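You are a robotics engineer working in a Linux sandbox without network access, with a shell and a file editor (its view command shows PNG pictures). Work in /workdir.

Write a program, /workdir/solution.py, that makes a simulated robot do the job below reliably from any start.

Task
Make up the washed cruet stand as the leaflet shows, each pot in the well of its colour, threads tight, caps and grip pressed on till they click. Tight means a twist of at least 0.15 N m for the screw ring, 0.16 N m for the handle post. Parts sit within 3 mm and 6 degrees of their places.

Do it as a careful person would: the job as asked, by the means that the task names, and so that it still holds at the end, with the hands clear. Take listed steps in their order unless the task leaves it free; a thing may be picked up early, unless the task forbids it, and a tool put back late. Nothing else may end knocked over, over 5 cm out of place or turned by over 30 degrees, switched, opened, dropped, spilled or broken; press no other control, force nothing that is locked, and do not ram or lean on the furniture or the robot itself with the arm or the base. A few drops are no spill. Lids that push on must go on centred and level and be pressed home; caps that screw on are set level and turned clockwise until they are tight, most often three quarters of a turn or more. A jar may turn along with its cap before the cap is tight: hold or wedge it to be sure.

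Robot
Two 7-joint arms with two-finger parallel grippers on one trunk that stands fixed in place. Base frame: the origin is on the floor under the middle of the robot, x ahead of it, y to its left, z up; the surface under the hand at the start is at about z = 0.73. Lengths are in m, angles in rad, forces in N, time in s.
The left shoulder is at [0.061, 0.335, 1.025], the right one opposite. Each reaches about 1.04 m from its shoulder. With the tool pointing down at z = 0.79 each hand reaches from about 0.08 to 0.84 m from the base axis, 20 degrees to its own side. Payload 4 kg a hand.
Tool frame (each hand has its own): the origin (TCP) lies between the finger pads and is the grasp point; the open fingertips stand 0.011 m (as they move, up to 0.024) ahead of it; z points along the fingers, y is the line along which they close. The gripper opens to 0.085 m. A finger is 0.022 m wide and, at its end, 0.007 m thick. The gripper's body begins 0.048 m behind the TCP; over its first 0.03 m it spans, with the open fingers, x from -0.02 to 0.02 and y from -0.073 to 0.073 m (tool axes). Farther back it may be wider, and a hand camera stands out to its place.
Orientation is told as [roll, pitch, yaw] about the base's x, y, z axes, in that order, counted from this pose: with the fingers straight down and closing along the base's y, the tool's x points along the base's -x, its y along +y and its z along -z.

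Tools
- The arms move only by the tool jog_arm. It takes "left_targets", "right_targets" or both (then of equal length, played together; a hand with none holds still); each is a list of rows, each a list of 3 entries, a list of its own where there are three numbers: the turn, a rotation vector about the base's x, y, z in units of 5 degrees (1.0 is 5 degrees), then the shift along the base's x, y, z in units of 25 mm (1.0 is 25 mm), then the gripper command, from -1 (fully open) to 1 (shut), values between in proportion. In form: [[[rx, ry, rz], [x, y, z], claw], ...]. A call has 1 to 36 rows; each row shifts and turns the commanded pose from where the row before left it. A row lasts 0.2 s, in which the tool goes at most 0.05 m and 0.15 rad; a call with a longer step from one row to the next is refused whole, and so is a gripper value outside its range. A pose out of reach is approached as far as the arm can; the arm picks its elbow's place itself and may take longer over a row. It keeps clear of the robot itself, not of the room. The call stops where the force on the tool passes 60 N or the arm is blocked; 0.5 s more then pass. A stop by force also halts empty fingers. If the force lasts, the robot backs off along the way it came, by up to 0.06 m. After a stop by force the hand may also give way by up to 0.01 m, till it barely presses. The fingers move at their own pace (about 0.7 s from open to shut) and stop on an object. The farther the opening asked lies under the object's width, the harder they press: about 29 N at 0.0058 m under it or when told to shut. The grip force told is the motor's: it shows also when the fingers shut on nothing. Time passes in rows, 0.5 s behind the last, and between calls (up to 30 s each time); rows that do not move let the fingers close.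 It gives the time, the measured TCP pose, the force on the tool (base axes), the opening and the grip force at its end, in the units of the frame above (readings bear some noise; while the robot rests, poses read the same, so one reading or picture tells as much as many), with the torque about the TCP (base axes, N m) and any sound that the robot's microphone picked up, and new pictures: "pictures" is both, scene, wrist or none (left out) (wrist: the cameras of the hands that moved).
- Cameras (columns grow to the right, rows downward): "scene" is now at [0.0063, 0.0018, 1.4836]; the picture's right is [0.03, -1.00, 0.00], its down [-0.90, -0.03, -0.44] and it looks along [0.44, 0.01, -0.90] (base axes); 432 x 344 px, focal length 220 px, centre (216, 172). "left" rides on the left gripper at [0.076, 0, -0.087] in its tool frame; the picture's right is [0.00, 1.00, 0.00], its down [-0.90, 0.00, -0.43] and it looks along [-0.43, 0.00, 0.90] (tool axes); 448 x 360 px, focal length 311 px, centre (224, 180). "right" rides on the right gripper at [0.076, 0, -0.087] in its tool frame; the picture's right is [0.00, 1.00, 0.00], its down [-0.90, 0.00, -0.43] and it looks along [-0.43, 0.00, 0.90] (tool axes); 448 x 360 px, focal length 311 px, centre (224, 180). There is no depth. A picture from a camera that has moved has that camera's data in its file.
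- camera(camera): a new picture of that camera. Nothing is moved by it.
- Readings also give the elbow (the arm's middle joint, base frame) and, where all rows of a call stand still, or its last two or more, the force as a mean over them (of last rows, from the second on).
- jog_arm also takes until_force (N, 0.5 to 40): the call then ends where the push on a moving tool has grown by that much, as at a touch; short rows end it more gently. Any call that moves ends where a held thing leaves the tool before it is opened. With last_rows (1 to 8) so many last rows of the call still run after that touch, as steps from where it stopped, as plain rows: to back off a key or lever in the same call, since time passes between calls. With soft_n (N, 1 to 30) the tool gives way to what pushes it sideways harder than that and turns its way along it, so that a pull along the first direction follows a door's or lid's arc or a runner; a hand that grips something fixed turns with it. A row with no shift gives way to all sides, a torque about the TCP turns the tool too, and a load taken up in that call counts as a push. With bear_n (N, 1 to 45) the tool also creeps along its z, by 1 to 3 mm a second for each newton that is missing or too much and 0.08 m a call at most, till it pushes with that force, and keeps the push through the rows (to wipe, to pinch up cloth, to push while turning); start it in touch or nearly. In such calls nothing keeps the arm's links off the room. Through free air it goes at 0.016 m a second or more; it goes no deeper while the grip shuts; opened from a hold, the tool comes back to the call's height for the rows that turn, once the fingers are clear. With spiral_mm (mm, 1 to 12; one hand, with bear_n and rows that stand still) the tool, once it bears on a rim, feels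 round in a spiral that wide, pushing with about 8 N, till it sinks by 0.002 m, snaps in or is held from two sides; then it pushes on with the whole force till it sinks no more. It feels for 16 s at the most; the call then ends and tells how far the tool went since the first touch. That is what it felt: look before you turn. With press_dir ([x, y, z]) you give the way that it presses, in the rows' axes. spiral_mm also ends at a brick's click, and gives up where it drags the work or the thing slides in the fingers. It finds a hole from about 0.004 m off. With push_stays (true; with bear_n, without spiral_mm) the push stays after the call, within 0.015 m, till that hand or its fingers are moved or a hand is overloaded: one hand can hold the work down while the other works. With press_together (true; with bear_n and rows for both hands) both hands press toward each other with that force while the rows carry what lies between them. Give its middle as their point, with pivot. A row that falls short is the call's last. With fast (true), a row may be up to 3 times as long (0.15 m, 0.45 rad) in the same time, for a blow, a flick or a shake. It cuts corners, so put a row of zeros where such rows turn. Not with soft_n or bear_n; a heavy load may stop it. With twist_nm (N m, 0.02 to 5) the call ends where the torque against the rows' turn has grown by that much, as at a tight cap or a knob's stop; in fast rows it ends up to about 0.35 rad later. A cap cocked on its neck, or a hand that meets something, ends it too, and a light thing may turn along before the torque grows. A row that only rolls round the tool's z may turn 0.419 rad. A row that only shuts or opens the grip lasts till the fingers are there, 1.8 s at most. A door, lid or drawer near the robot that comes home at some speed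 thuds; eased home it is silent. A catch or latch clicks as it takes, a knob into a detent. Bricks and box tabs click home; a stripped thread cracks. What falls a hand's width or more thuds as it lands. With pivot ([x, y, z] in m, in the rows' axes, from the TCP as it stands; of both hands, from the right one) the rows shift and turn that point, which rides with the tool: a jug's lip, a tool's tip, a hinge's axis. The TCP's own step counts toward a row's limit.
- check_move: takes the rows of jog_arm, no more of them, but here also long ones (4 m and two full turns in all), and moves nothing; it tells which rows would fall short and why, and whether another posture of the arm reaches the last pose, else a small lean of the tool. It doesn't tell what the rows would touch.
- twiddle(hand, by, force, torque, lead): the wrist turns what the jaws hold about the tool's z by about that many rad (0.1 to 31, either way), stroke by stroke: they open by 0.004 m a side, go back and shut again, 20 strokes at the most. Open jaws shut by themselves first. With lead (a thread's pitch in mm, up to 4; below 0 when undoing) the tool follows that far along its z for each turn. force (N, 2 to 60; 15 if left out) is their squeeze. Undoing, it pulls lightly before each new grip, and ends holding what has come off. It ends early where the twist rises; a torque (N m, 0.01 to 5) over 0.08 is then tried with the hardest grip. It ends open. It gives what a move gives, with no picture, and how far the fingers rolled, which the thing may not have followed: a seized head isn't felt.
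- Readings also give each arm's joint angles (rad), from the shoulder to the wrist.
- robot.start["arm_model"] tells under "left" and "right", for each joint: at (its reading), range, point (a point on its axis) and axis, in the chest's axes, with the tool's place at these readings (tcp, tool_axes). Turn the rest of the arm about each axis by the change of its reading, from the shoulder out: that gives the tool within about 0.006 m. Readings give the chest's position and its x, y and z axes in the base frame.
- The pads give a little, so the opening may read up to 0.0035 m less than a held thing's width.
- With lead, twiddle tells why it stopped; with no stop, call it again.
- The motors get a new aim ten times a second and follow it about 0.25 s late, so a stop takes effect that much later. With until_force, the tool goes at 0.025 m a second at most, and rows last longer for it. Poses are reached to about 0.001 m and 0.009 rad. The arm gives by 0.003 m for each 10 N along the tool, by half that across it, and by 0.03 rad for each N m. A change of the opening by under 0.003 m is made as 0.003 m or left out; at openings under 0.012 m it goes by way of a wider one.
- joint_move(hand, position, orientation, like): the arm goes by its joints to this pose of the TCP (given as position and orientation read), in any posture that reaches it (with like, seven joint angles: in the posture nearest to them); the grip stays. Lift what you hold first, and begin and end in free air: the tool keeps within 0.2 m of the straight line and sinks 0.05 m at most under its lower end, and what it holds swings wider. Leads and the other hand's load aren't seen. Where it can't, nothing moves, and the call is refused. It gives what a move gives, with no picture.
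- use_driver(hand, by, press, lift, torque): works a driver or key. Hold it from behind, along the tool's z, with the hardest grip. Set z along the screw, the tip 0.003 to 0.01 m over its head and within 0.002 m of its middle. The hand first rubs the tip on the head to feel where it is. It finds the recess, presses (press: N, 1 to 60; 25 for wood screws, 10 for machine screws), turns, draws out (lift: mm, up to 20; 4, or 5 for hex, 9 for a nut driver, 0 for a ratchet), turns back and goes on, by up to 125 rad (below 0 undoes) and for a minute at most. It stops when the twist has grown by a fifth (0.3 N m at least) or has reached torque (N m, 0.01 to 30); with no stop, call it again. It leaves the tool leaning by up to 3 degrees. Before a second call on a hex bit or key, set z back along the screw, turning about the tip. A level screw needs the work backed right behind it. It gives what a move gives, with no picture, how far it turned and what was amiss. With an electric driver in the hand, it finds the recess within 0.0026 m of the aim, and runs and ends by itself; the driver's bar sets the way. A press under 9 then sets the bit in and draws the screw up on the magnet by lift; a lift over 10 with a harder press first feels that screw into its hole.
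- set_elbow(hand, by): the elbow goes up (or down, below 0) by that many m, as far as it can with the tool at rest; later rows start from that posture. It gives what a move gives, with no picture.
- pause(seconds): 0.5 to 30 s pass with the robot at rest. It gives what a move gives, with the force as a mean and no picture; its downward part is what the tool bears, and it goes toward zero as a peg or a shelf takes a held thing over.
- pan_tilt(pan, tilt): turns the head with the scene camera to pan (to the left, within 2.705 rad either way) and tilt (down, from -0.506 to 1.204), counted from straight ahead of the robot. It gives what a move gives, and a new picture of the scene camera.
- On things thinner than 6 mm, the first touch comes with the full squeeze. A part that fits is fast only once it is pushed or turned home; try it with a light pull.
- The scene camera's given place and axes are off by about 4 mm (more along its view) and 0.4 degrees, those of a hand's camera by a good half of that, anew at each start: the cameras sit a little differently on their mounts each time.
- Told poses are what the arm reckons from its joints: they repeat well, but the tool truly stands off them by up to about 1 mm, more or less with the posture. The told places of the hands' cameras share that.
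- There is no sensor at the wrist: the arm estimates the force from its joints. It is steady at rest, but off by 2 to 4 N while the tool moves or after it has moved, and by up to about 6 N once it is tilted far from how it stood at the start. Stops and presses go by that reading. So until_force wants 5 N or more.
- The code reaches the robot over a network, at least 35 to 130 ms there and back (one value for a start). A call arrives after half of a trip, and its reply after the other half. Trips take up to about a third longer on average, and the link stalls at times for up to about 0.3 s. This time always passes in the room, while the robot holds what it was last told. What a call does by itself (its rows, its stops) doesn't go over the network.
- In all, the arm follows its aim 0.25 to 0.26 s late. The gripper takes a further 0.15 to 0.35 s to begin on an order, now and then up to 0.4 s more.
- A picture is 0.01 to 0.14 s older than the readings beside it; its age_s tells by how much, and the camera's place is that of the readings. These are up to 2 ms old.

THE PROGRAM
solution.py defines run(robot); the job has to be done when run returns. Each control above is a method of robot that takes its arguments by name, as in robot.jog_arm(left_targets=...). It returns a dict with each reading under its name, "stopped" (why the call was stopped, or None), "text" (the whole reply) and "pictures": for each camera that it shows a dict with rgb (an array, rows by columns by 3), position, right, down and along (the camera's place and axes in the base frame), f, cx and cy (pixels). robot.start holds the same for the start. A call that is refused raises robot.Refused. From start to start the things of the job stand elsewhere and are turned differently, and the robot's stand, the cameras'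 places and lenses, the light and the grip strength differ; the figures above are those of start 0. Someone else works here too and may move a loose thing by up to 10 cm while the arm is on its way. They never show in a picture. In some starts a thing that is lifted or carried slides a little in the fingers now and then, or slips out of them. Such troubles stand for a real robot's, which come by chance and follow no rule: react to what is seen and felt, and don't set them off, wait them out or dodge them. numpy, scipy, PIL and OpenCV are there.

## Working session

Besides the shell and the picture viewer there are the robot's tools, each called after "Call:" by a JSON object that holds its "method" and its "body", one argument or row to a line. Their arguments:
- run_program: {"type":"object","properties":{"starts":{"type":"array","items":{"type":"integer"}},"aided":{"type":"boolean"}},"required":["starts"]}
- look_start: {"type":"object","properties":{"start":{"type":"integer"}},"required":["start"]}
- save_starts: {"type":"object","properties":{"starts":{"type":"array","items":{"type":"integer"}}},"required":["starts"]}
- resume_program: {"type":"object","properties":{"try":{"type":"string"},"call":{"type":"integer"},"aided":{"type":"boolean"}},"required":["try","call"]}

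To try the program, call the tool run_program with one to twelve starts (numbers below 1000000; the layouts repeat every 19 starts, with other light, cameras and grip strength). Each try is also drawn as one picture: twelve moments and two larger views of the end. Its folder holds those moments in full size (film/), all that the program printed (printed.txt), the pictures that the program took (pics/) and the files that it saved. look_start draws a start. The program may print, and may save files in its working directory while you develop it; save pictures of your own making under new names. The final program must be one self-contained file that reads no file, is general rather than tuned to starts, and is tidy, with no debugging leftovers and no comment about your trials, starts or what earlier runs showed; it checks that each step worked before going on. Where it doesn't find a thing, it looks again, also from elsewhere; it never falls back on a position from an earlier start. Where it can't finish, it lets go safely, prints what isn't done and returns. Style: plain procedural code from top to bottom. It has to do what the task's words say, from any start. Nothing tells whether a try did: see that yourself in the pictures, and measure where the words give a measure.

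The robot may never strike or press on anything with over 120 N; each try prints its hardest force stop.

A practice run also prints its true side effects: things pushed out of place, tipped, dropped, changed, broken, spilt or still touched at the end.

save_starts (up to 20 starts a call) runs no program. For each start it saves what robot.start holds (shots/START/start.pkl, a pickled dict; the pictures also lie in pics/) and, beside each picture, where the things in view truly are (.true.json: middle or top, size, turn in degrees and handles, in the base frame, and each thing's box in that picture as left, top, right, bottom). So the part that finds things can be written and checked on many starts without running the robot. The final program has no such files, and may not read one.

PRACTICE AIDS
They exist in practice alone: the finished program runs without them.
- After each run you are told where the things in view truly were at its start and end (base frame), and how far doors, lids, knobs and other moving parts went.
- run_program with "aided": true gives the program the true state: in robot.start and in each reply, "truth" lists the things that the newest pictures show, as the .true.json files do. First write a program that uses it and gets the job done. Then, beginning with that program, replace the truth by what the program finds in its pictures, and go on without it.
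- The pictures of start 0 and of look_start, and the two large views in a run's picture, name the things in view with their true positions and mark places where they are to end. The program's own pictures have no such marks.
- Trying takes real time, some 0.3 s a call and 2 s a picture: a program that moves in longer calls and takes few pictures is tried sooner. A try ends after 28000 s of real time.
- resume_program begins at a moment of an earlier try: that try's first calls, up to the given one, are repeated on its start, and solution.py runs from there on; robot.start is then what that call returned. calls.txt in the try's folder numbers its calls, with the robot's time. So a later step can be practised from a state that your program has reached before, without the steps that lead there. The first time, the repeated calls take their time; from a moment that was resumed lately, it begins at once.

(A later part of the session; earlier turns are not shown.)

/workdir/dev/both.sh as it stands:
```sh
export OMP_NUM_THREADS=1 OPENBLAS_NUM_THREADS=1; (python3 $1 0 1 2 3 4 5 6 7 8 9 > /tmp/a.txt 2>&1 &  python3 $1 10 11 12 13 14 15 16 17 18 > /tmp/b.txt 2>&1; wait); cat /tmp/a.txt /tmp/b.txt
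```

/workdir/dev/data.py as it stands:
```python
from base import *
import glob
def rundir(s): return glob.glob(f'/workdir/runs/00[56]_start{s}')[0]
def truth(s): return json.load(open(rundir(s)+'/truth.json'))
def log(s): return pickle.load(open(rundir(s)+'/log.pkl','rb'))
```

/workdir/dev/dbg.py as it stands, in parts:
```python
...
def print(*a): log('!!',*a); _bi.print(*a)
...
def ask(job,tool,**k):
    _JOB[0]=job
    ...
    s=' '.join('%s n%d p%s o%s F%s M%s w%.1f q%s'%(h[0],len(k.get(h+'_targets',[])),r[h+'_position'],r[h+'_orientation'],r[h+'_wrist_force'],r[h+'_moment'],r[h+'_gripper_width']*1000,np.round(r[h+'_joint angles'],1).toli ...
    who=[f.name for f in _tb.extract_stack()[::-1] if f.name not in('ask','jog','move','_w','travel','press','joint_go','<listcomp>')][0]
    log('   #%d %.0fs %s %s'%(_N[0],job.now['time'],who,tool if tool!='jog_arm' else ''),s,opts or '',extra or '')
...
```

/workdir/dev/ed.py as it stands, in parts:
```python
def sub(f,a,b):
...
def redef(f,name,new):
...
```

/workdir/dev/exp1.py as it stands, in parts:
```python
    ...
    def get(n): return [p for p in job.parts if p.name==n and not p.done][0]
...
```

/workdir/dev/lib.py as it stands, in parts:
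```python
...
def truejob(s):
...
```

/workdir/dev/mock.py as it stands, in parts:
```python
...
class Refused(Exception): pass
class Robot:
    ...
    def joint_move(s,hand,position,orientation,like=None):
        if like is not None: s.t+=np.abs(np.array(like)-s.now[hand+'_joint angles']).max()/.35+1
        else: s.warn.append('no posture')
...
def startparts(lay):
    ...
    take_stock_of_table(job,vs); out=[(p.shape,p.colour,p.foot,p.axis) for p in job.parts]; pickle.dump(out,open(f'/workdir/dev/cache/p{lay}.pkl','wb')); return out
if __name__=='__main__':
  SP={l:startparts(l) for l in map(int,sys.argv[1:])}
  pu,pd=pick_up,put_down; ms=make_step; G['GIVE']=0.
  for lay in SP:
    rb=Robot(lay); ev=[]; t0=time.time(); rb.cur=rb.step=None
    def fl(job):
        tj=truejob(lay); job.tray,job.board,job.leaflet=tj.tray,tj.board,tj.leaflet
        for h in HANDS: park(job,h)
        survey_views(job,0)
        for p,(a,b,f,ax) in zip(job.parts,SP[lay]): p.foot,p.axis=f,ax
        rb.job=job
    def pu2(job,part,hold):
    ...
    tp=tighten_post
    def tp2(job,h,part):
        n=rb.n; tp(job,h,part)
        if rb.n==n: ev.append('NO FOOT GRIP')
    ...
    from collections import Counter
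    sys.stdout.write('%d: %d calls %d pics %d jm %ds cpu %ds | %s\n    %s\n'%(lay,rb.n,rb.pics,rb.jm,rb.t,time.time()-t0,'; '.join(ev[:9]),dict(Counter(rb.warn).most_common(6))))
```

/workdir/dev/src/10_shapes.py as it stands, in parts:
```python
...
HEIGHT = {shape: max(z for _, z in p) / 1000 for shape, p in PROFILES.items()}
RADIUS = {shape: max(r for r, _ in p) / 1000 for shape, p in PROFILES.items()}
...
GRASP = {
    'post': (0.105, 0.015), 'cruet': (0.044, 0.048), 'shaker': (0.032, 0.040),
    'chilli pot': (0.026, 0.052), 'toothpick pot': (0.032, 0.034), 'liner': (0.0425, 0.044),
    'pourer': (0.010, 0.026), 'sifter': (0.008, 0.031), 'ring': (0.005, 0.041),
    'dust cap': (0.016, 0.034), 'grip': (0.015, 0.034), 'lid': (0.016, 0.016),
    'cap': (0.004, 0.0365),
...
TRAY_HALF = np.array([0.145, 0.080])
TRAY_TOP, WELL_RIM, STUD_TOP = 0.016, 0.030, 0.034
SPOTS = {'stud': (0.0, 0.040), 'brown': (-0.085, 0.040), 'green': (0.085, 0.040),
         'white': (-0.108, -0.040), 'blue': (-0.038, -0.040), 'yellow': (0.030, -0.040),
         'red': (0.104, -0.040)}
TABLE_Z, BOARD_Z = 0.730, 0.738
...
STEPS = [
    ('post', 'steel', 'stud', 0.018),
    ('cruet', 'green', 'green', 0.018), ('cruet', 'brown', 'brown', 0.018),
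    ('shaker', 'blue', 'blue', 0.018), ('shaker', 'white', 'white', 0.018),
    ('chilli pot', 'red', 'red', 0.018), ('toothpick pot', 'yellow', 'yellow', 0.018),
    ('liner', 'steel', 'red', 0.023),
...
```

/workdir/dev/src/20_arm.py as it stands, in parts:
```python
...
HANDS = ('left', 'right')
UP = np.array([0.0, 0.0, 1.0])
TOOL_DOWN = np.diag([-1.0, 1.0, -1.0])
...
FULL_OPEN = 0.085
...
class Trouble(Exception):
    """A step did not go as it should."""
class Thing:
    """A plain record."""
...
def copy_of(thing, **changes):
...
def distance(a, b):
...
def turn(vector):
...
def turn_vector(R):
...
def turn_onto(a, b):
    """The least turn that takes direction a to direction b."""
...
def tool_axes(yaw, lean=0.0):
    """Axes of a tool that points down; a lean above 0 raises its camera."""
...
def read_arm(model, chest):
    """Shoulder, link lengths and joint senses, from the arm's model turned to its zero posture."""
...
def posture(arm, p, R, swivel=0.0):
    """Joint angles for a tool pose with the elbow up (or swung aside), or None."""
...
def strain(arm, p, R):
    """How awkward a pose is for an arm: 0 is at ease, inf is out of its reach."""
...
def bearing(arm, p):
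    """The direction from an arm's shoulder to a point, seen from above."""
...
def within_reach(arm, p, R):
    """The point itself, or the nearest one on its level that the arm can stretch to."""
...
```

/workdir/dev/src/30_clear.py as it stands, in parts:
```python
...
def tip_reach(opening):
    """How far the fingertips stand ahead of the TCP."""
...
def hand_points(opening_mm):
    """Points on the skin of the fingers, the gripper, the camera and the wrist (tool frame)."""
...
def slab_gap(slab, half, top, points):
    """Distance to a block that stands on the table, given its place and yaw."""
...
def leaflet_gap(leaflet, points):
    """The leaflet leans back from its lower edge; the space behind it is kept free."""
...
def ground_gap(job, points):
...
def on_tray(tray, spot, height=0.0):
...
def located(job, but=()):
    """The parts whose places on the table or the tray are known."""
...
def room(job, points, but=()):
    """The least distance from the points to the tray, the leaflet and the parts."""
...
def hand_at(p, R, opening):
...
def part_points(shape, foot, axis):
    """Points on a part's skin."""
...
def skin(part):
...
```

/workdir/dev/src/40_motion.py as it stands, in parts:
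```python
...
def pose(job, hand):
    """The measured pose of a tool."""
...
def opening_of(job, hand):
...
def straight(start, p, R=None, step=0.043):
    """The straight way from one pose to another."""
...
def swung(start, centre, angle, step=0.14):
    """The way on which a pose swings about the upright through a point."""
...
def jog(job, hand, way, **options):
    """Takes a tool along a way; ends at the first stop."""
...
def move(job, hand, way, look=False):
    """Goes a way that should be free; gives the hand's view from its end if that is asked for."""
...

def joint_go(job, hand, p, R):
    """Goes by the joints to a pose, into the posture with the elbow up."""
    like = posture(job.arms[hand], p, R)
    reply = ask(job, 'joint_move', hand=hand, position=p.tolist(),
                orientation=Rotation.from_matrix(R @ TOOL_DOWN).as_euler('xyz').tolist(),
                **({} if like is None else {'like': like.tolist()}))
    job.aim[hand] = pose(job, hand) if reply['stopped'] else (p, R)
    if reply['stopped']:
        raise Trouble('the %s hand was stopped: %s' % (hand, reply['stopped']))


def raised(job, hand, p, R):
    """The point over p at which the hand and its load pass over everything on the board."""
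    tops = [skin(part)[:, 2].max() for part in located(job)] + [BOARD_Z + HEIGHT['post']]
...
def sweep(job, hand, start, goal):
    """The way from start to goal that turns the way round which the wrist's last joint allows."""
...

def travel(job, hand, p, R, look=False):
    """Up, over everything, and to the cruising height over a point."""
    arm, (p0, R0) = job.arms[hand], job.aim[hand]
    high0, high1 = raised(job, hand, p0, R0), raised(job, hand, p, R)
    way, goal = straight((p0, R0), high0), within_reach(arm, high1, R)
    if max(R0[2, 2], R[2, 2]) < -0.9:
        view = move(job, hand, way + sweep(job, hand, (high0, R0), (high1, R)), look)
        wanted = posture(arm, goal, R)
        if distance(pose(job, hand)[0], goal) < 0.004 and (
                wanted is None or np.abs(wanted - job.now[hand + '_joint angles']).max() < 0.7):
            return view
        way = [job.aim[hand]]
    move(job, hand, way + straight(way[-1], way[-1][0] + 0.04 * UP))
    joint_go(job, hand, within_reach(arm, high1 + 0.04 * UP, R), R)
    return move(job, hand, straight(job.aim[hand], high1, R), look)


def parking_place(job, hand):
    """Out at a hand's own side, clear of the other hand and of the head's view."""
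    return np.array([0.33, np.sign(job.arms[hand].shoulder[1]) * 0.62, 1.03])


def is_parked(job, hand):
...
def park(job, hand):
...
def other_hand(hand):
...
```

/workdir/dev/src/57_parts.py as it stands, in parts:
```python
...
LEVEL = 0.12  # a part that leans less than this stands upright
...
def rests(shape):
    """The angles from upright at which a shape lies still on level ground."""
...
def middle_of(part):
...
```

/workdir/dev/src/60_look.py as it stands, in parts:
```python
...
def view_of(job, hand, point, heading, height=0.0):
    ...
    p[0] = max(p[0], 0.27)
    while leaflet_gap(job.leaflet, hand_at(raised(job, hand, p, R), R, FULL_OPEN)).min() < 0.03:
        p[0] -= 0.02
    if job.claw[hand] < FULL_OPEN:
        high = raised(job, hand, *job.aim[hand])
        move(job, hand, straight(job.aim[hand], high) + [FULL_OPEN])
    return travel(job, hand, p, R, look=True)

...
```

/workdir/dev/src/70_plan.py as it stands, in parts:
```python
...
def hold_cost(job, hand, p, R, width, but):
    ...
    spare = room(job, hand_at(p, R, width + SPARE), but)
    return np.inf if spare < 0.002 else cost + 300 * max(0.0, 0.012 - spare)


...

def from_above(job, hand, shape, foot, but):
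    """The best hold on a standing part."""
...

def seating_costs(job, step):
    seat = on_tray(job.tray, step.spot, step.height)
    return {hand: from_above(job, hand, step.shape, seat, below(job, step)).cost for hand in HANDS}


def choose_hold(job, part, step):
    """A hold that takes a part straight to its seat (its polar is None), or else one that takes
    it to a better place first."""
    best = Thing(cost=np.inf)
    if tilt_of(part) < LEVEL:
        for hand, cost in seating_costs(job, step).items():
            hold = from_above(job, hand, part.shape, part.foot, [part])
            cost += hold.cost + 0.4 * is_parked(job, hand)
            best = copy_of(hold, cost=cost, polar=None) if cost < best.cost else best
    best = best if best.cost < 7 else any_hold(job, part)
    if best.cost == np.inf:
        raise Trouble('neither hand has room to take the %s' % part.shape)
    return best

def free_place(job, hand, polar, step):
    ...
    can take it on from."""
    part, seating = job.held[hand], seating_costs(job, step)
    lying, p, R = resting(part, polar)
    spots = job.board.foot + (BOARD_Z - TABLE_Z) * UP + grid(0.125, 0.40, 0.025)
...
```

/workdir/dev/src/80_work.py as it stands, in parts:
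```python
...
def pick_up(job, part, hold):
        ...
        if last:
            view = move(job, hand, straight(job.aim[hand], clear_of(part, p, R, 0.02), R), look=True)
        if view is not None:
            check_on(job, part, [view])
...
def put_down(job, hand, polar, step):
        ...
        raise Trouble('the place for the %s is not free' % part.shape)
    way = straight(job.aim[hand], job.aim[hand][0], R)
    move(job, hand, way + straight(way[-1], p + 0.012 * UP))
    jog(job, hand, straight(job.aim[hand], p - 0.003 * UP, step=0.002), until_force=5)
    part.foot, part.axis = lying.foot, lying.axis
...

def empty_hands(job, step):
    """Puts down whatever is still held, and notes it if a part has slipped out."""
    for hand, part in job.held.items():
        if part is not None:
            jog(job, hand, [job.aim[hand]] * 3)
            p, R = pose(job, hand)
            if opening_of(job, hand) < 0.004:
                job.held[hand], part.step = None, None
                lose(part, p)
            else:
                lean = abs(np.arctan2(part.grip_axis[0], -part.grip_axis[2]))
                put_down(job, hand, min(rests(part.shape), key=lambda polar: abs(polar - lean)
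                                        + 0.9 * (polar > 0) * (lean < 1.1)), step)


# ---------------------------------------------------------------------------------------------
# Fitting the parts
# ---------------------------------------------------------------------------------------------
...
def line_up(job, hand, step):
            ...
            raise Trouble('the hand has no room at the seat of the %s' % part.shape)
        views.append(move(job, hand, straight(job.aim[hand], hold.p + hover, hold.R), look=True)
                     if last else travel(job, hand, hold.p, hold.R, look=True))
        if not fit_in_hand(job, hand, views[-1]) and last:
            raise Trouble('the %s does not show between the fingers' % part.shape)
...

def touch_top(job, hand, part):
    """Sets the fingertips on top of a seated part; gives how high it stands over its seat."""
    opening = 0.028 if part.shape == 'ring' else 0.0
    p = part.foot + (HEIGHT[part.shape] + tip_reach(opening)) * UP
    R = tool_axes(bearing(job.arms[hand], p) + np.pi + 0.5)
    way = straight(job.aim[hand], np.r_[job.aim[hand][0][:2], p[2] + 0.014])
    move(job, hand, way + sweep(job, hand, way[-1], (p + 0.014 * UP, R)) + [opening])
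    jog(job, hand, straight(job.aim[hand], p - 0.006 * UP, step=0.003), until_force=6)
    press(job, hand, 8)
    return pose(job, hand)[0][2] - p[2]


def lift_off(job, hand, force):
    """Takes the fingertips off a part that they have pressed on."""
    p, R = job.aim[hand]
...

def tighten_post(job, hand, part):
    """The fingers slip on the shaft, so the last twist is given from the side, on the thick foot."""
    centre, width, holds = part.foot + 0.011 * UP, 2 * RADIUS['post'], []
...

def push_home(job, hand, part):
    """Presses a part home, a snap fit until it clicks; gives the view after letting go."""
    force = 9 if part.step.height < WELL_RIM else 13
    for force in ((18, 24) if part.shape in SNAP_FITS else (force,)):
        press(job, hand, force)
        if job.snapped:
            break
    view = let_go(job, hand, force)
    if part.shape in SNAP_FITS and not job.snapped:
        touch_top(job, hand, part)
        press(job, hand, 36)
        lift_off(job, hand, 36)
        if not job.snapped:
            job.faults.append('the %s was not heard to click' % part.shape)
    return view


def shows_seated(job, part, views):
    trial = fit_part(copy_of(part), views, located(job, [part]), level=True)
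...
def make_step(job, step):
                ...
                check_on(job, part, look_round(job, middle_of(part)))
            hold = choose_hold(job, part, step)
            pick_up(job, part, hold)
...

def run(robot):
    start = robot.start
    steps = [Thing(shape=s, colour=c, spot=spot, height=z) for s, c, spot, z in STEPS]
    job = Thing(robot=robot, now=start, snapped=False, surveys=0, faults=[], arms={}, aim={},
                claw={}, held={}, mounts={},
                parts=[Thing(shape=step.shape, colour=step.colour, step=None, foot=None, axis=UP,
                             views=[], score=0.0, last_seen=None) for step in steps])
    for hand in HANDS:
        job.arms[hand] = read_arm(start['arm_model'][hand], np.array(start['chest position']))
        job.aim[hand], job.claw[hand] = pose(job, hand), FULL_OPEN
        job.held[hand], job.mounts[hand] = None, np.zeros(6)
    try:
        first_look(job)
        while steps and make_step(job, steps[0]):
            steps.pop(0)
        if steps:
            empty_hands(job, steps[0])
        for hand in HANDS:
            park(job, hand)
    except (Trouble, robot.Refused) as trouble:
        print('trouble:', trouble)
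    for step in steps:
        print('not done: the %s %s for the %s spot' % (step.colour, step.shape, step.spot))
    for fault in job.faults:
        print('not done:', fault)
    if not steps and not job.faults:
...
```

```bash
cd /workdir && cat dev/ed.py && python3 - <<'E'
import sys; sys.path.insert(0,'dev')
from ed import *
redef('40_motion','joint_go','''def joint_go(job, hand, p, R):
    """Goes by the joints to a pose, into the posture with the elbow up; by rows if that fails."""
    try:
        reply = ask(job, 'joint_move', hand=hand, position=p.tolist(),
                    orientation=Rotation.from_matrix(R @ TOOL_DOWN).as_euler('xyz').tolist(),
                    like=posture(job.arms[hand], p, R).tolist())
    except job.robot.Refused:
        move(job, hand, sweep(job, hand, job.aim[hand], (p, R)))
        return
    job.aim[hand] = pose(job, hand) if reply['stopped'] else (p, R)
    if reply['stopped']:
        raise Trouble('the %s hand was stopped: %s' % (hand, reply['stopped']))
''')
redef('40_motion','raised','''def cruising(job, hand, p, R):
    """The pose over p in which the hand and its load pass over everything on the board. A tool
    that leans is set straighter where the arm could not hold it so at that height."""
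    tops = [skin(part)[:, 2].max() for part in located(job)] + [BOARD_Z + HEIGHT['post']]
    arm, points, load, poses = job.arms[hand], hand_points(30), job.held[hand], []
    if load is not None:
        points = np.vstack([points, part_points(load.shape, load.grip_foot, load.grip_axis)])
    for share in np.linspace(0, 1, 6) if R[2, 2] > -0.999 else [0.0]:
        axes = turn(share * turn_vector(turn_onto(R[:, 2], -UP))) @ R
        high = np.array([p[0], p[1], max(p[2], max(tops) + 0.022 - (points @ axes[2]).min())])
        top = within_reach(arm, high + 0.04 * UP, axes)
        bend = abs(posture(arm, top, axes)[5]) + 0.12 - arm.limits[5]
        poses.append((share + 20 * distance(top[:2], high[:2]) + 50 * max(0.0, bend), high, axes))
    return min(poses, key=lambda found: found[0])[1:]


def way_up(job, hand):
    return straight(job.aim[hand], *cruising(job, hand, *job.aim[hand]))


def arrived(job, hand, p, R):
    here, axes = pose(job, hand)
    return distance(here, p) < 0.004 and np.linalg.norm(turn_vector(axes @ R.T)) < 0.05
''')
redef('40_motion','travel','''def travel(job, hand, p, R, look=False):
    """Up, over everything, and to the cruising height over a point."""
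    arm, way, (p, R) = job.arms[hand], way_up(job, hand), cruising(job, hand, p, R)
    if max(way[-1][1][2, 2], R[2, 2]) < -0.9:
        view = move(job, hand, way + sweep(job, hand, way[-1], (p, R)), look)
        goal = within_reach(arm, p, R)
        drift = np.abs(posture(arm, goal, R) - job.now[hand + '_joint angles']).max()
        if arrived(job, hand, goal, R) and drift < 0.7:
            return view
        way = [job.aim[hand]]
    move(job, hand, way + straight(way[-1], way[-1][0] + 0.04 * UP))
    joint_go(job, hand, within_reach(arm, p + 0.04 * UP, R), R)
    return move(job, hand, straight(job.aim[hand], p, R), look)


def come_down(job, hand, p, R, look=False):
    """Goes straight to a pose that has to be reached for the work to go on."""
    view = move(job, hand, straight(job.aim[hand], p, R), look)
    if not arrived(job, hand, within_reach(job.arms[hand], p, R), R):
        raise Trouble('the %s hand fell short' % hand)
    return view
''')
sub('60_look','''    while leaflet_gap(job.leaflet, hand_at(raised(job, hand, p, R), R, FULL_OPEN)).min() < 0.03:''','''    while leaflet_gap(job.leaflet, hand_at(*cruising(job, hand, p, R), FULL_OPEN)).min() < 0.03:''')
sub('60_look','''        high = raised(job, hand, *job.aim[hand])
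        move(job, hand, straight(job.aim[hand], high) + [FULL_OPEN])
''','''        move(job, hand, way_up(job, hand) + [FULL_OPEN])
''')
sub('80_work','''            view = move(job, hand, straight(job.aim[hand], clear_of(part, p, R, 0.02), R), look=True)
''','''            view = come_down(job, hand, clear_of(part, p, R, 0.02), R, look=True)
''')
sub('80_work','''    way = straight(job.aim[hand], job.aim[hand][0], R)
    move(job, hand, way + straight(way[-1], p + 0.012 * UP))
''','''    come_down(job, hand, p + 0.06 * UP, R)
    come_down(job, hand, p + 0.012 * UP, R)
''')
sub('80_work','''        views.append(move(job, hand, straight(job.aim[hand], hold.p + hover, hold.R), look=True)
                     if last else travel(job, hand, hold.p, hold.R, look=True))
''','''        views.append(come_down(job, hand, hold.p + hover, hold.R, look=True) if last
                     else travel(job, hand, hold.p, hold.R, look=True))
''')
redef('80_work','tighten_post','''def tighten_post(job, part):
    """The fingers slip on the shaft, so the last twist is given from the side, on the foot."""
    centre, width, holds = part.foot + 0.011 * UP, 2 * RADIUS['post'], []
    for hand, lean in product(HANDS, np.radians((-38, -45, 50, 57))):
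        R = tool_axes(0.0, lean)
        p = (0.004 - tip_reach(width)) * R[:, 2]
        for hold in holds_about(job, hand, centre, p, R, width, [part])[:8]:
            end = swung((hold.p, hold.R), centre, -0.3)[-1]
            hold.cost += hold_cost(job, hand, *end, width, [part]) + abs(lean)
            holds.append(hold)
    hold = min(holds, key=lambda hold: hold.cost + 3 * is_parked(job, hold.hand))
    if hold.cost == np.inf:
        raise Trouble('neither hand has room at the foot of the post')
    hand, stroke = hold.hand, swung((hold.p, hold.R), centre, -0.3, step=0.05)
    park(job, other_hand(hand))
    job.claw[hand] = width + SPARE
    travel(job, hand, hold.p, hold.R)
    come_down(job, hand, hold.p + 0.03 * UP, hold.R)
    move(job, hand, straight(job.aim[hand], hold.p, hold.R, step=0.01))
    for _ in range(2):
        jog(job, hand, [0.0])
        jog(job, hand, stroke + [width + SPARE] + stroke[::-2] + [(hold.p, hold.R)])
    move(job, hand, straight(job.aim[hand], hold.p + 0.05 * UP, step=0.02))
''')
E
grep -n "raised(" dev/src/*
```

```text
def sub(f,a,b):
    f='/workdir/dev/src/'+f+'.py'; s=open(f).read(); assert s.count(a)==1,(f,s.count(a),a); open(f,'w').write(s.replace(a,b))
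def redef(f,name,new):
    import re
    f='/workdir/dev/src/'+f+'.py'; s=open(f).read(); m=re.search(r'^def %s\(.*?(?=^\S|\Z)'%name,s[s.index('def %s('%name):].replace('\n)','\n '),re.S|re.M)
    i=s.index('def %s('%name); m=re.search(r'\n(?=[^\s])',s[i:]); j=i+m.start()+1 if m else len(s)
    old=s[i:j]; tail=old[len(old.rstrip('\n')):]
    open(f,'w').write(s[:i]+new.strip('\n')+tail+s[j:])
```

```bash
cd /workdir && python3 - <<'E'
import sys; sys.path.insert(0,'dev')
from ed import *
sub('70_plan','''    return np.inf if spare < 0.002 else cost + 300 * max(0.0, 0.012 - spare)
''','''    cost += 300 * max(0.0, 0.012 - spare) + job.whim * job.dice.random()
    return np.inf if spare < 0.002 else cost
''')
redef('70_plan','from_above','''def from_above(job, hand, lean, shape, foot, but):
    """The best hold on a standing part."""
    (tips, width), R = GRASP[shape], tool_axes(0.0, lean)
    p = (tips + 0.011 * np.sin(lean) + 0.005) * UP + (0.005 - tip_reach(width)) * R[:, 2]
    return holds_about(job, hand, foot, p, R, width, but)[0]
''')
redef('70_plan','seating_costs','''def seating_costs(job, step):
    """What it costs each hand to seat a part, and the lean of the tool that a far seat needs."""
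    seat, under = on_tray(job.tray, step.spot, step.height), below(job, step)
    for lean in (0.0, 0.15, 0.3):
        costs = {hand: from_above(job, hand, lean, step.shape, seat, under).cost for hand in HANDS}
        if min(costs.values()) < np.inf:
            return costs, lean
    raise Trouble('neither hand has room at the seat of the %s' % step.shape)
''')
redef('70_plan','choose_hold','''def choose_hold(job, part, step):
    """A hold that takes a part straight to its seat (its polar is None), or else one that takes
    it to a better place first."""
    best, (seating, lean) = Thing(cost=np.inf), seating_costs(job, step)
    for hand in HANDS if tilt_of(part) < LEVEL else ():
        hold = from_above(job, hand, lean, part.shape, part.foot, [part])
        cost = hold.cost + seating[hand] - min(seating.values()) + 0.4 * is_parked(job, hand)
        best = copy_of(hold, cost=cost, polar=None) if cost < best.cost else best
    best = best if best.cost < 6 + job.whim else any_hold(job, part)
    if best.cost == np.inf:
        raise Trouble('neither hand has room to take the %s' % part.shape)
    return best
''')
sub('70_plan','''    part, seating = job.held[hand], seating_costs(job, step)
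''','''    part, (seating, _) = job.held[hand], seating_costs(job, step)
''')
redef('80_work','empty_hands','''def empty_hands(job, step):
    """Puts down whatever is still held, and notes it if a part has slipped out."""
    for hand, part in job.held.items():
        if part is None:
            if job.claw[hand] < opening_of(job, hand) - 0.004:
                jog(job, hand, [opening_of(job, hand) + SPARE])
            continue
        jog(job, hand, [job.aim[hand]] * 3)
        part.step = None
        lose(part, pose(job, hand)[0])
        if opening_of(job, hand) < 0.004:
            job.held[hand] = None
        else:
            lean = abs(np.arctan2(part.grip_axis[0], -part.grip_axis[2]))
            put_down(job, hand, min(rests(part.shape), key=lambda polar: abs(polar - lean)
                                    + 0.9 * (polar > 0) * (lean < 1.1)), step)
''')
sub('80_work','''        tighten_post(job, hand, part)
''','''        tighten_post(job, part)
''')
redef('80_work','push_home','''def push_home(job, hand, part):
    """Presses the held part home, a snap fit until it clicks; gives the view after letting go."""
    force = 9 if part.step.height < WELL_RIM else 13
    for force in ((18, 24) if part.shape in SNAP_FITS else (force,)):
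        press(job, hand, force)
        if job.snapped:
            break
    return let_go(job, hand, force)


def click_home(job, hand, part):
    """Presses harder than the grip can bear, with the fingertips on top of the part."""
    touch_top(job, hand, part)
    press(job, hand, 36)
    lift_off(job, hand, 36)
    if not job.snapped:
        job.faults.append('the %s was not heard to click' % part.shape)
''')
redef('80_work','fit_on','''def view_over(job, part):
    hand = min(HANDS, key=lambda hand: strain_over(job, hand, part) + is_parked(job, hand))
    return view_of(job, hand, part.foot, bearing(job.arms[hand], part.foot) + np.pi)


def make_fast(job, hand, part):
    """Screws or presses home a part that is on its seat, and looks whether it is there."""
    views = []
    if part.shape in THREADS:
        screw_home(job, hand, part)
    elif job.held[hand] is part:
        views = [push_home(job, hand, part)]
    if part.shape in SNAP_FITS and not job.snapped:
        click_home(job, hand, part)
        views = []
    views = views or [view_over(job, part)]
    follow_tray(job, views)
    if not shows_seated(job, part, views):
        views = look_round(job, part.foot)
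        follow_tray(job, views)
        if not shows_seated(job, part, views):
            part.step = None
            lose(part)
            raise Trouble('the %s is not in its place' % part.shape)
''')
E
sed -n '/^def make_step/,$p' dev/src/80_work.py >/dev/null; echo ok
```

```text
ok
```

```bash
cd /workdir && python3 - <<'E'
import sys; sys.path.insert(0,'dev')
from ed import *
redef('80_work','view_over','''def view_over(job, hand, part):
    return view_of(job, hand, part.foot, bearing(job.arms[hand], part.foot) + np.pi)
''')
sub('80_work','''    views = views or [view_over(job, part)]
''','''    views = views or [view_over(job, other_hand(hand) if is_parked(job, hand) else hand, part)]
''')
redef('80_work','touch_top','''def touch_top(job, hand, part):
    """Sets the fingertips on top of a seated part; gives how high it stands over its seat."""
    arm, opening = job.arms[hand], 0.028 if part.shape == 'ring' else 0.0
    for lean in (0.0,) if part.shape in THREADS else (0.0, 0.15, 0.3):
        R = tool_axes(bearing(arm, part.foot) + np.pi + 0.5, lean)
        p = part.foot + HEIGHT[part.shape] * UP - R @ [-0.011 * (lean > 0), 0, tip_reach(opening)]
        if strain(arm, p + 0.014 * UP, R) < np.inf:
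            break
    way = straight(job.aim[hand], np.r_[job.aim[hand][0][:2], p[2] + 0.014])
    move(job, hand, way + sweep(job, hand, way[-1], (p + 0.014 * UP, R)) + [opening])
    jog(job, hand, straight(job.aim[hand], p - 0.006 * UP, step=0.003), until_force=6)
    press(job, hand, 8)
    return pose(job, hand)[0][2] - p[2]
''')
redef('80_work','make_step','''def bring(job, part, step):
    """Takes a loose part onto its seat and gives the hand that holds it there. A part that lies,
    or stands badly for that, is only put down in a better way."""
    if tilt_of(part) > LEVEL:
        check_on(job, part, look_round(job, middle_of(part)))
    hold = choose_hold(job, part, step)
    pick_up(job, part, hold)
    if hold.polar is not None:
        put_down(job, hold.hand, hold.polar, step)
        return None
    insert(job, hold.hand, step)
    part.step, part.axis, part.foot = step, UP, on_tray(job.tray, step.spot, step.height)
    return hold.hand


def make_step(job, step):
    """Does one step of the leaflet, starting afresh after any trouble; gives whether it is done.
    The more attempts fail, the more the choice among the holds is left to chance."""
    for attempt in range(16):
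        job.whim = 0.5 * max(0, attempt - 4)
        try:
            empty_hands(job, step)
            part = next((part for part in seated(job) if part.step is step), None)
            if part is not None:
                hand = min(HANDS, key=seating_costs(job, step)[0].get)
                follow_tray(job, [view_over(job, hand, part)])
            else:
                part = find_part(job, step)
                if part is None:
                    return False
                hand = bring(job, part, step)
            if hand is not None:
                make_fast(job, hand, part)
                return True
        except (Trouble, job.robot.Refused) as trouble:
            print('trouble:', trouble)
    return False


def withdraw(job, step):
    """Lets go of what is still held, if need be by lowering it where it is, and parks the hands."""
    try:
        empty_hands(job, step)
    except (Trouble, job.robot.Refused):
        for hand in [hand for hand in HANDS if job.held[hand] is not None]:
            low = np.r_[job.aim[hand][0][:2], TABLE_Z]
            jog(job, hand, straight(job.aim[hand], low, step=0.005), until_force=6)
            jog(job, hand, [job.held[hand].width + SPARE])
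            job.held[hand] = None
    for hand in HANDS:
        park(job, hand)
''')
redef('80_work','run','''def run(robot):
    start = robot.start
    steps = [Thing(shape=s, colour=c, spot=spot, height=z) for s, c, spot, z in STEPS]
    job = Thing(robot=robot, now=start, snapped=False, surveys=0, faults=[], arms={}, aim={},
                claw={}, held={}, mounts={}, whim=0.0, dice=np.random.default_rng(0),
                parts=[Thing(shape=step.shape, colour=step.colour, step=None, foot=None, axis=UP,
                             views=[], score=0.0, last_seen=None) for step in steps])
    for hand in HANDS:
        job.arms[hand] = read_arm(start['arm_model'][hand], np.array(start['chest position']))
        job.aim[hand], job.claw[hand] = pose(job, hand), FULL_OPEN
        job.held[hand], job.mounts[hand] = None, np.zeros(6)
    try:
        first_look(job)
        while steps and make_step(job, steps[0]):
            step = steps.pop(0)
        withdraw(job, steps[0] if steps else step)
    except (Trouble, robot.Refused) as trouble:
        print('trouble:', trouble)
    for step in steps:
        print('not done: the %s %s for the %s spot' % (step.colour, step.shape, step.spot))
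    for fault in job.faults:
        print('not done:', fault)
    if not steps and not job.faults:
        print('the cruet stand is made up')
''')
sub('80_work','''            step = steps.pop(0)
        withdraw(job, steps[0] if steps else step)
''','''            steps.pop(0)
        if steps:
            give_up(job, steps[0])
        for hand in HANDS:
            park(job, hand)
''')
redef('80_work','withdraw','''def give_up(job, step):
    """Lets go of what is still held, if need be by lowering it where it is."""
    try:
        empty_hands(job, step)
    except (Trouble, job.robot.Refused):
        for hand in [hand for hand in HANDS if job.held[hand] is not None]:
            low = np.r_[job.aim[hand][0][:2], TABLE_Z]
            jog(job, hand, straight(job.aim[hand], low, step=0.005), until_force=6)
            jog(job, hand, [job.held[hand].width + SPARE])
            job.held[hand] = None
''')
E
cat dev/lib.py | head -70
```

```text
# loads the final-style sources as one namespace for offline work
import glob as _g, sys as _s
_s.path.insert(0,'/workdir/dev')
exec(compile(''.join(open(f).read() for f in sorted(_g.glob('/workdir/dev/src/*.py'))),'solution','exec'))
import data, pickle, json, time
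SimpleNamespace=Thing
from mont import mont, gam
TNAMES={'handle post':'post','brown cruet':'cruet','green cruet':'cruet','white shaker':'shaker','blue shaker':'shaker','red chilli pot':'chilli pot','yellow toothpick pot':'toothpick pot','steel liner':'liner','pourer':'pourer','sifter':'sifter','screw ring':'ring','dust cap':'dust cap','wooden grip':'grip','red lid':'lid','yellow cap':'cap'}
COL={'handle post':'steel','brown cruet':'brown','green cruet':'green','white shaker':'white','blue shaker':'blue','red chilli pot':'red','yellow toothpick pot':'yellow','steel liner':'steel','pourer':'steel','sifter':'steel','screw ring':'black','dust cap':'red','wooden grip':'brown','red lid':'red','yellow cap':'yellow'}
def truejob(s):
    T=data.truth(s); st=pickle.load(open(f'/workdir/shots/{s}/start.pkl','rb'))
    job=SimpleNamespace(now=st,parts=[],held={h:None for h in HANDS},aim={})
    job.arms={h:read_arm(st['arm_model'][h],np.array(st['chest position'])) for h in HANDS}
    for t in T:
        c=np.array(t['centre'])
        if t['name'] in TNAMES: pass
        elif 'tray' in t['name']: job.tray=SimpleNamespace(foot=np.array([c[0],c[1],BOARD_Z]),yaw=np.radians(t['yaw']))
        elif 'board' in t['name']: job.board=SimpleNamespace(foot=np.array([c[0],c[1],TABLE_Z]),yaw=0.)
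        else:
            ly=np.radians(t['yaw']+90); job.leaflet=SimpleNamespace(foot=np.array([c[0],c[1],TABLE_Z])+turn_z(ly)@[-.0965,0,0],yaw=ly)
    return job
def crop_overlay(view,parts,edges=None,half=55,z=4,centre=None,both=True):
    c=project(view,middle_of(parts[0])[None])[0] if centre is None else centre; x0,y0=np.round(c-half).astype(int)
    M=np.float32([[z,0,-x0*z+(z-1)/2],[0,z,-y0*z+(z-1)/2]])
    im=gam(cv2.warpAffine(view.rgb,M,(2*half*z,2*half*z),flags=cv2.INTER_CUBIC),.7); ov=im.copy()
    for e in edges or [round_edges(p,view) for p in parts]:
        for q,w in zip(project(view,e[0]),e[2]):
            cv2.circle(ov,tuple(np.round(M@[*q,1]).astype(int)),1,(0,255,255) if w>.65 else (255,0,255),-1)
    return np.hstack([im,ov]) if both else ov
_mv=make_view
def make_view(pic,*a):
    v=_mv(pic,*a); v.rgb=pic['rgb']; return v
def pics(run):
    out=[]
    with open(_g.glob(f'/workdir/runs/{run}')[0]+'/pics.pkl','rb') as f:
        while True:
            try: out.append(pickle.load(f))
            except EOFError: return out
def replay(run,upto=None,P=None):
    "job as the program had it at the picture with index upto (state before that picture), and all views so far"
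    P=P or pics(run); k=upto if upto is not None else 15
    st=P[min(k,len(P)-1)]['state']; lay=int(run.split('start')[1])%19
    job=truejob(lay); job.now=P[min(k,len(P)-1)]['r']; job.mounts=st['mounts']
    for a in('tray','board','leaflet'): setattr(job,a,Thing(**st[a]))
    for d in st['parts']:
        p=Thing(**d); p.views=[]; p.step=d['step'] and Thing(**d['step']); job.parts.append(p)
        for h in d['held']: job.held[h]=p
    def view(i):
        e=P[i]; v=make_view(e['pic'],e['cam'],e['r'][e['cam']+'_gripper_width']); remount(v,job.mounts[e['cam']]); return v
    return job,P,view
def fresh(job): job.parts=[Thing(shape=a,colour=b,step=None,foot=None,axis=UP,views=[],score=0.,last_seen=None) for a,b,_,_ in STEPS]
def pp(p): return '%s %s %s'%(p.colour,p.shape,'lost' if p.foot is None else '%s tilt %d sh %.2f sc %.1f'%(np.round(middle_of(p),3),np.degrees(tilt_of(p)),p.share,p.score))
def survey_of(run):
    P=pics(run); k=min(i for i,e in enumerate(P) if e['who']=='pick_up' or e['state']['mounts']['left'].any()); job,_,view=replay(run,k,P)
    return job,[view(i) for i in range(1,k) if P[i]['cam']!='scene' and P[i+1]['n']-P[i]['n']!=3]
```

```bash
cd /workdir && python3 - <<'E'
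s=open('dev/mock.py').read()
s=s.replace('''        if like is not None: s.t+=''','''        if (np.abs(like)>s.arms[hand].limits).any(): s.warn.append('JM LIMIT '+sys._getframe(4).f_code.co_name); raise Refused('no way')
        if like is not None: s.t+=''')
s=s.replace('''  SP={l:startparts(l) for l in map(int,sys.argv[1:])}
''','''  SP={l:startparts(l%19) for l in map(int,sys.argv[1:])}
''')
s=s.replace('rb=Robot(lay);','rb=Robot(lay%19);')
s=s.replace('''        tj=truejob(lay); job.tray,job.board,job.leaflet=tj.tray,tj.board,tj.leaflet
        for h in HANDS: park(job,h)
        survey_views(job,0)
        for p,(a,b,f,ax) in zip(job.parts,SP[lay]): p.foot,p.axis=f,ax
''','''        tj=truejob(lay%19); job.tray,job.board,job.leaflet=tj.tray,tj.board,tj.leaflet
        for p,(a,b,f,ax) in zip(job.parts,SP[lay]): p.foot,p.axis=f,ax
        if lay>=19: shuffle(job,lay,ev)
        for h in HANDS: park(job,h)
        survey_views(job,0)
''')
s=s.replace('''if __name__=='__main__':''','''def shuffle(job,seed,ev):
    rng=np.random.default_rng(seed); sh=np.r_[rng.uniform(.39,.61),rng.uniform(-.08,.2),TABLE_Z]-job.board.foot
    for t in job.parts+[job.board,job.leaflet,job.tray]: t.foot=t.foot+sh
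    for _ in range(200):
        tr=Thing(foot=job.board.foot+[.02,0,.008]+np.r_[rng.uniform(-.08,.08,2),0]*(rng.random()<.6),yaw=-np.pi/2+rng.choice([0,0,np.pi,rng.uniform(-1.3,1.3)]))
        d=max(min(distance(on_tray(tr,sp)[:2],a.shoulder[:2]) for a in job.arms.values()) for sp in SPOTS)
        if d<.70 and min(slab_gap(tr,TRAY_HALF,1,skin(p)).min() for p in job.parts)>.01: job.tray=tr; break
    ev.append('b%s far %.3f'%(job.board.foot[:2].round(2),d))
    for p in rng.choice(job.parts[1:],3,replace=False):
        for _ in range(100):
            c=middle_of(p)+np.r_[rng.uniform(-.07,.07,2),0]; c[2]=ground_under(job,c); r=rests(p.shape)
            q=laid(p.shape,c,r[rng.integers(len(r)-FLAT)],rng.uniform(0,7))
            if room(job,skin(q),[p])>.012 and ground_gap(job,skin(q)).min()>-.001: p.foot,p.axis=q.foot,q.axis; break
FLAT=int(__import__('os').environ.get('FLAT',1))
if __name__=='__main__':''')
s=s.replace("def tp2(job,h,part):\n        n=rb.n; tp(job,h,part)","def tp2(job,part):\n        n=rb.n; tp(job,part)")
s=s.replace("'; '.join(ev[:9])","'; '.join(list(dict.fromkeys(ev))[:12]).replace('the cruet stand is made up','OK')")
s=s.replace("%s\\n    %s\\n'","%s  %s\\n'")
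open('dev/mock.py','w').write(s)
E
cat > dev/many.sh <<'E'
export OMP_NUM_THREADS=1 OPENBLAS_NUM_THREADS=1; m=$(( ($2+$3)/2 )); (python3 $1 $(seq $2 $m) > /tmp/a.txt 2>&1 &  python3 $1 $(seq $((m+1)) $3) > /tmp/b.txt 2>&1; wait); cat /tmp/a.txt /tmp/b.txt
E
bash dev/both.sh dev/mock.py | cut -c1-330; python3 - <<'E'
import sys; sys.path.insert(0,'/workdir/dev')
from lib import *
for s in GRASP: print(s,np.degrees(rests(s)).round(0))
E
```

```text
0: 431 calls 136 pics 5 jm 1186s cpu 15s | r shaker 88->90 tool 1 cost 11.2; r shaker 90->0 tool 40 cost 2.0; r sifter 41->0 tool 21 cost 1.2; l dust cap 0->0 tool 10 cost 0.4; l lid 20->0 tool 0 cost 0.8; OK  {}
1: 444 calls 141 pics 2 jm 1224s cpu 13s | l cruet 0->0 tool 0 cost 0.1; l chilli pot 0->0 tool 0 cost 0.1; l liner 0->0 tool 0 cost 0.1; l pourer 0->0 tool 0 cost 0.3; r ring 18->0 tool 18 cost 0.6; l lid 0->0 tool 0 cost 0.6; r cap 10->0 tool 10 cost 1.6; OK  {}
2: 357 calls 109 pics 2 jm 992s cpu 9s | OK  {'load 0.001 move<travel cruet': 1}
3: 407 calls 125 pics 8 jm 1107s cpu 11s | l cruet 91->0 tool 41 cost 2.3; r toothpick pot 89->0 tool 39 cost 2.5; l lid 20->0 tool 0 cost 0.8; OK  {}
4: 420 calls 129 pics 7 jm 1146s cpu 11s | r shaker 88->0 tool 32 cost 4.5; r toothpick pot 89->0 tool 39 cost 2.6; r liner 0->0 tool 0 cost 0.1; r cap 15->0 tool 15 cost 0.7; OK  {}
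5: 374 calls 115 pics 2 jm 1046s cpu 9s | r sifter 31->0 tool 11 cost 1.0; OK  {}
6: 400 calls 126 pics 5 jm 1098s cpu 11s | l cruet 91->90 tool 1 cost 11.2; l cruet 90->0 tool 30 cost 2.3; r sifter 40->0 tool 20 cost 1.2; OK  {}
7: 371 calls 115 pics 2 jm 1027s cpu 10s | r cap 13->0 tool 13 cost 1.5; OK  {}
8: 362 calls 109 pics 2 jm 1018s cpu 10s | OK  {}
9: 400 calls 127 pics 2 jm 1108s cpu 11s | l chilli pot 14->0 tool 4 cost 0.2; l liner 21->0 tool 11 cost 0.4; l lid 22->0 tool 2 cost 0.8; cap direct cost 2.5; OK  {}
10: 360 calls 109 pics 2 jm 1006s cpu 10s | OK  {}
11: 476 calls 146 pics 11 jm 1298s cpu 14s | l cruet 90->0 tool 30 cost 2.4; r toothpick pot 0->0 tool 10 cost 0.3; l pourer 0->0 tool 10 cost 0.4; l pourer 121->62 tool 31 cost 7.8; l pourer 62->0 tool 32 cost 1.7; r ring 17->0 tool 17 cost 0.6; l dust cap 0->0 tool 10 cost 0.2; l dust cap 0->0 tool 0 cost 0.1; OK  {}
12: 373 calls 115 pics 2 jm 1031s cpu 10s | l liner 20->0 tool 0 cost 0.3; OK  {}
13: 397 calls 126 pics 3 jm 1073s cpu 11s | l cruet 90->0 tool 40 cost 2.3; r ring 17->0 tool 17 cost 0.5; r cap 10->0 tool 10 cost 3.4; OK  {}
14: 460 calls 142 pics 10 jm 1231s cpu 15s | l cruet 0->0 tool 0 cost 0.1; l cruet 91->0 tool 34 cost 3.7; l pourer 0->0 tool 0 cost 0.3; l pourer 122->62 tool 32 cost 7.9; r pourer 62->0 tool 32 cost 1.5; l lid 0->0 tool 0 cost 0.6; r cap 19->0 tool 19 cost 1.0; OK  {}
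15: 369 calls 115 pics 2 jm 1019s cpu 9s | r cap 12->0 tool 12 cost 0.7; OK  {}
16: 401 calls 127 pics 2 jm 1098s cpu 11s | l post 0->0 tool 10 cost 0.2; r toothpick pot 0->0 tool 10 cost 0.2; r sifter 0->0 tool 0 cost 0.4; r ring 23->0 tool 3 cost 0.8; OK  {}
17: 404 calls 126 pics 5 jm 1109s cpu 11s | r shaker 89->90 tool 0 cost 11.2; r shaker 90->0 tool 40 cost 2.0; l liner 22->0 tool 2 cost 0.3; OK  {}
18: 404 calls 126 pics 5 jm 1088s cpu 11s | r ring 20->0 tool 20 cost 0.5; r dust cap 91->0 tool 51 cost 2.9; r cap 11->0 tool 11 cost 1.1; OK  {}
post [  0.  93. 180.]
cruet [  0.  90. 180.]
shaker [  0.  90. 180.]
chilli pot [  0.  90. 180.]
toothpick pot [  0.  90. 180.]
liner [  0.  90. 180.]
pourer [  0.  62.  90. 124. 180.]
sifter [  0.  63.  90. 180.]
ring [  0.  90. 180.]
dust cap [  0.  90. 180.]
grip [  0.  71.  90. 135. 180.]
lid [  0. 133. 180.]
cap [  0.  90. 180.]
```

```bash
cd /workdir && bash dev/many.sh dev/mock.py 19 66 > /tmp/many.txt; grep -v "OK  {}" /tmp/many.txt | sed -E 's/[lr] [a-z ]+ (0|[1-4]?[0-9])->0 tool [0-9]+ cost [0-9.]+; //g' | cut -c1-520; grep -c "OK  {}" /tmp/many.txt
```

```text
21: 449 calls 139 pics 8 jm 1212s cpu 13s | b[0.56 0.09] far 0.652; l shaker 90->0 tool 42 cost 3.9; l liner 90->0 tool 40 cost 2.6; OK  {'load 0.001 move<travel cruet': 1}
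23: 471 calls 165 pics 10 jm 1302s cpu 17s | b[0.54 0.1 ] far 0.682; r shaker 88->90 tool 11 cost 11.4; r shaker 90->0 tool 40 cost 2.1; r toothpick pot 89->0 tool 39 cost 2.6; l dust cap 90->0 tool 30 cost 2.5; trouble: neither hand has room to take the cap; not done: the yellow cap for the yellow spot  {}
28: 552 calls 192 pics 5 jm 1448s cpu 27s | b[0.58 0.17] far 0.620; r ring 90->90 tool 0 cost 11.2; l ring 90->90 tool 0 cost 11.3; l ring 90->90 tool 0 cost 11.2; r ring 90->90 tool 0 cost 11.3; l ring 90->0 tool 60 cost 4.8; l lid 22->0 tool 12 cost 0.8  {}
32: 631 calls 224 pics 8 jm 1651s cpu 42s | b[0.43 0.08] far 0.508; l cruet 90->0 tool 40 cost 2.2; r dust cap 90->0 tool 50 cost 2.4; r cap 90->90 tool 9 cost 11.3; l cap 90->90 tool 0 cost 11.2; l cap 90->90 tool 0 cost 11.3; l cap 90->90 tool 9 cost 11.5; l cap 90->90 tool 10 cost 11.6; r cap 90->90 tool 0 cost 11.7  {'gap 0.001 pick_up<pu2 dust cap': 1}
38: 596 calls 208 pics 9 jm 1535s cpu 37s | b[ 0.5  -0.01] far 0.589; r shaker 88->90 tool 1 cost 11.2; r shaker 90->0 tool 40 cost 2.2; r pourer 62->0 tool 32 cost 1.7; r sifter 41->63 tool 8 cost 10.9; r sifter 63->63 tool 3 cost 10.3; r sifter 63->63 tool 3 cost 10.4; r sifter 63->63 tool 3 cost 10.6; r sifter 63->63 tool 6 cost 11.0; r sifter 63->63 tool 13 cost 10.9; r sifter 63->63 tool 3 cost 11.1; r sifter 63->63 tool 6 cost 11.2  {}
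40: 375 calls 114 pics 5 jm 1027s cpu 16s | b[0.55 0.11] far 0.642; l cruet 90->0 tool 40 cost 2.1; OK  {'load 0.001 move<travel cruet': 1}
41: 485 calls 188 pics 10 jm 1225s cpu 33s | b[0.6  0.14] far 0.644; l cruet 91->0 tool 31 cost 2.7; r toothpick pot 89->0 tool 29 cost 2.7; l pourer 90->0 tool 50 cost 2.5; r sifter 90->63 tool 10 cost 6.8; r sifter 63->63 tool 3 cost 10.3; r sifter 63->63 tool 3 cost 10.4; r sifter 63->63 tool 3 cost 10.6; r sifter 63->63 tool 3 cost 10.7; l sifter 63->63 tool 3 cost 10.8  {}
42: 530 calls 186 pics 17 jm 1428s cpu 27s | b[0.56 0.04] far 0.632; r shaker 88->90 tool 11 cost 11.4; r shaker 90->0 tool 40 cost 2.1; r toothpick pot 89->0 tool 29 cost 2.7; l pourer 90->62 tool 15 cost 11.5; l pourer 62->0 tool 22 cost 1.7; r sifter 63->63 tool 3 cost 10.8; l sifter 63->0 tool 53 cost 1.9; r ring 90->90 tool 0 cost 11.2; l ring 90->0 tool 60 cost 3.2; trouble: neither hand has room to take the cap; not done: the yellow cap for the yellow spot  {}
48: 678 calls 246 pics 7 jm 1780s cpu 46s | b[0.48 0.09] far 0.570; l shaker 90->0 tool 40 cost 2.1; r sifter 90->63 tool 10 cost 7.1; r sifter 63->63 tool 3 cost 10.3; r sifter 63->0 tool 43 cost 3.0; r cap 90->90 tool 0 cost 11.2; l cap 90->90 tool 0 cost 11.2; l cap 90->90 tool 10 cost 11.3; r cap 90->90 tool 0 cost 11.5; l cap 90->90 tool 10 cost 11.6; r cap 90->90 tool 0 cost 11.4; l cap 90->90 tool 0 cost 11.5  {}
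49: 615 calls 215 pics 11 jm 1632s cpu 39s | b[0.47 0.09] far 0.577; l cruet 90->0 tool 40 cost 2.2; l pourer 121->62 tool 31 cost 7.7; l pourer 62->0 tool 32 cost 1.5; l cap 90->90 tool 0 cost 11.2; r cap 90->90 tool 0 cost 11.2; l cap 90->90 tool 10 cost 11.5; l cap 90->90 tool 10 cost 11.7; l cap 90->90 tool 0 cost 11.3; r cap 90->90 tool 0 cost 11.3; l cap 90->90 tool 0 cost 11.5; l cap 90->90 tool 10 cost 11.6  {'gap 0.002 pick_up<pu2 ring': 1}
59: 594 calls 214 pics 4 jm 1564s cpu 43s | b[0.52 0.15] far 0.585; l pourer 62->0 tool 22 cost 1.7; r cap 90->90 tool 0 cost 11.2; r cap 90->90 tool 9 cost 11.5; l cap 90->90 tool 9 cost 11.5; r cap 90->90 tool 0 cost 11.3; r cap 90->90 tool 10 cost 11.5; r cap 90->90 tool 10 cost 11.6; r cap 90->90 tool 9 cost 11.9; l cap 90->90 tool 9 cost 11.6  {'load 0.001 move<travel cruet': 1}
60: 435 calls 152 pics 11 jm 1191s cpu 17s | b[ 0.46 -0.07] far 0.563; l cruet 91->0 tool 41 cost 2.3; r toothpick pot 89->0 tool 39 cost 2.6; r grip 90->71 tool 9 cost 8.0; r grip 71->0 tool 31 cost 1.3; trouble: neither hand has room to take the lid; not done: the red lid for the red spot; not done: the yellow cap for the yellow spot  {}
61: 650 calls 226 pics 14 jm 1693s cpu 41s | b[0.47 0.14] far 0.570; r shaker 88->90 tool 1 cost 11.2; r shaker 90->0 tool 40 cost 2.0; r chilli pot 90->0 tool 40 cost 2.1; r toothpick pot 89->0 tool 39 cost 2.6; r grip 90->0 tool 40 cost 2.3; r cap 90->90 tool 0 cost 11.2; l cap 90->90 tool 0 cost 11.3; r cap 90->90 tool 10 cost 11.6; r cap 90->90 tool 0 cost 11.4; l cap 90->90 tool 9 cost 11.9; r cap 90->90 tool 0 cost 11.3  {}
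35
```

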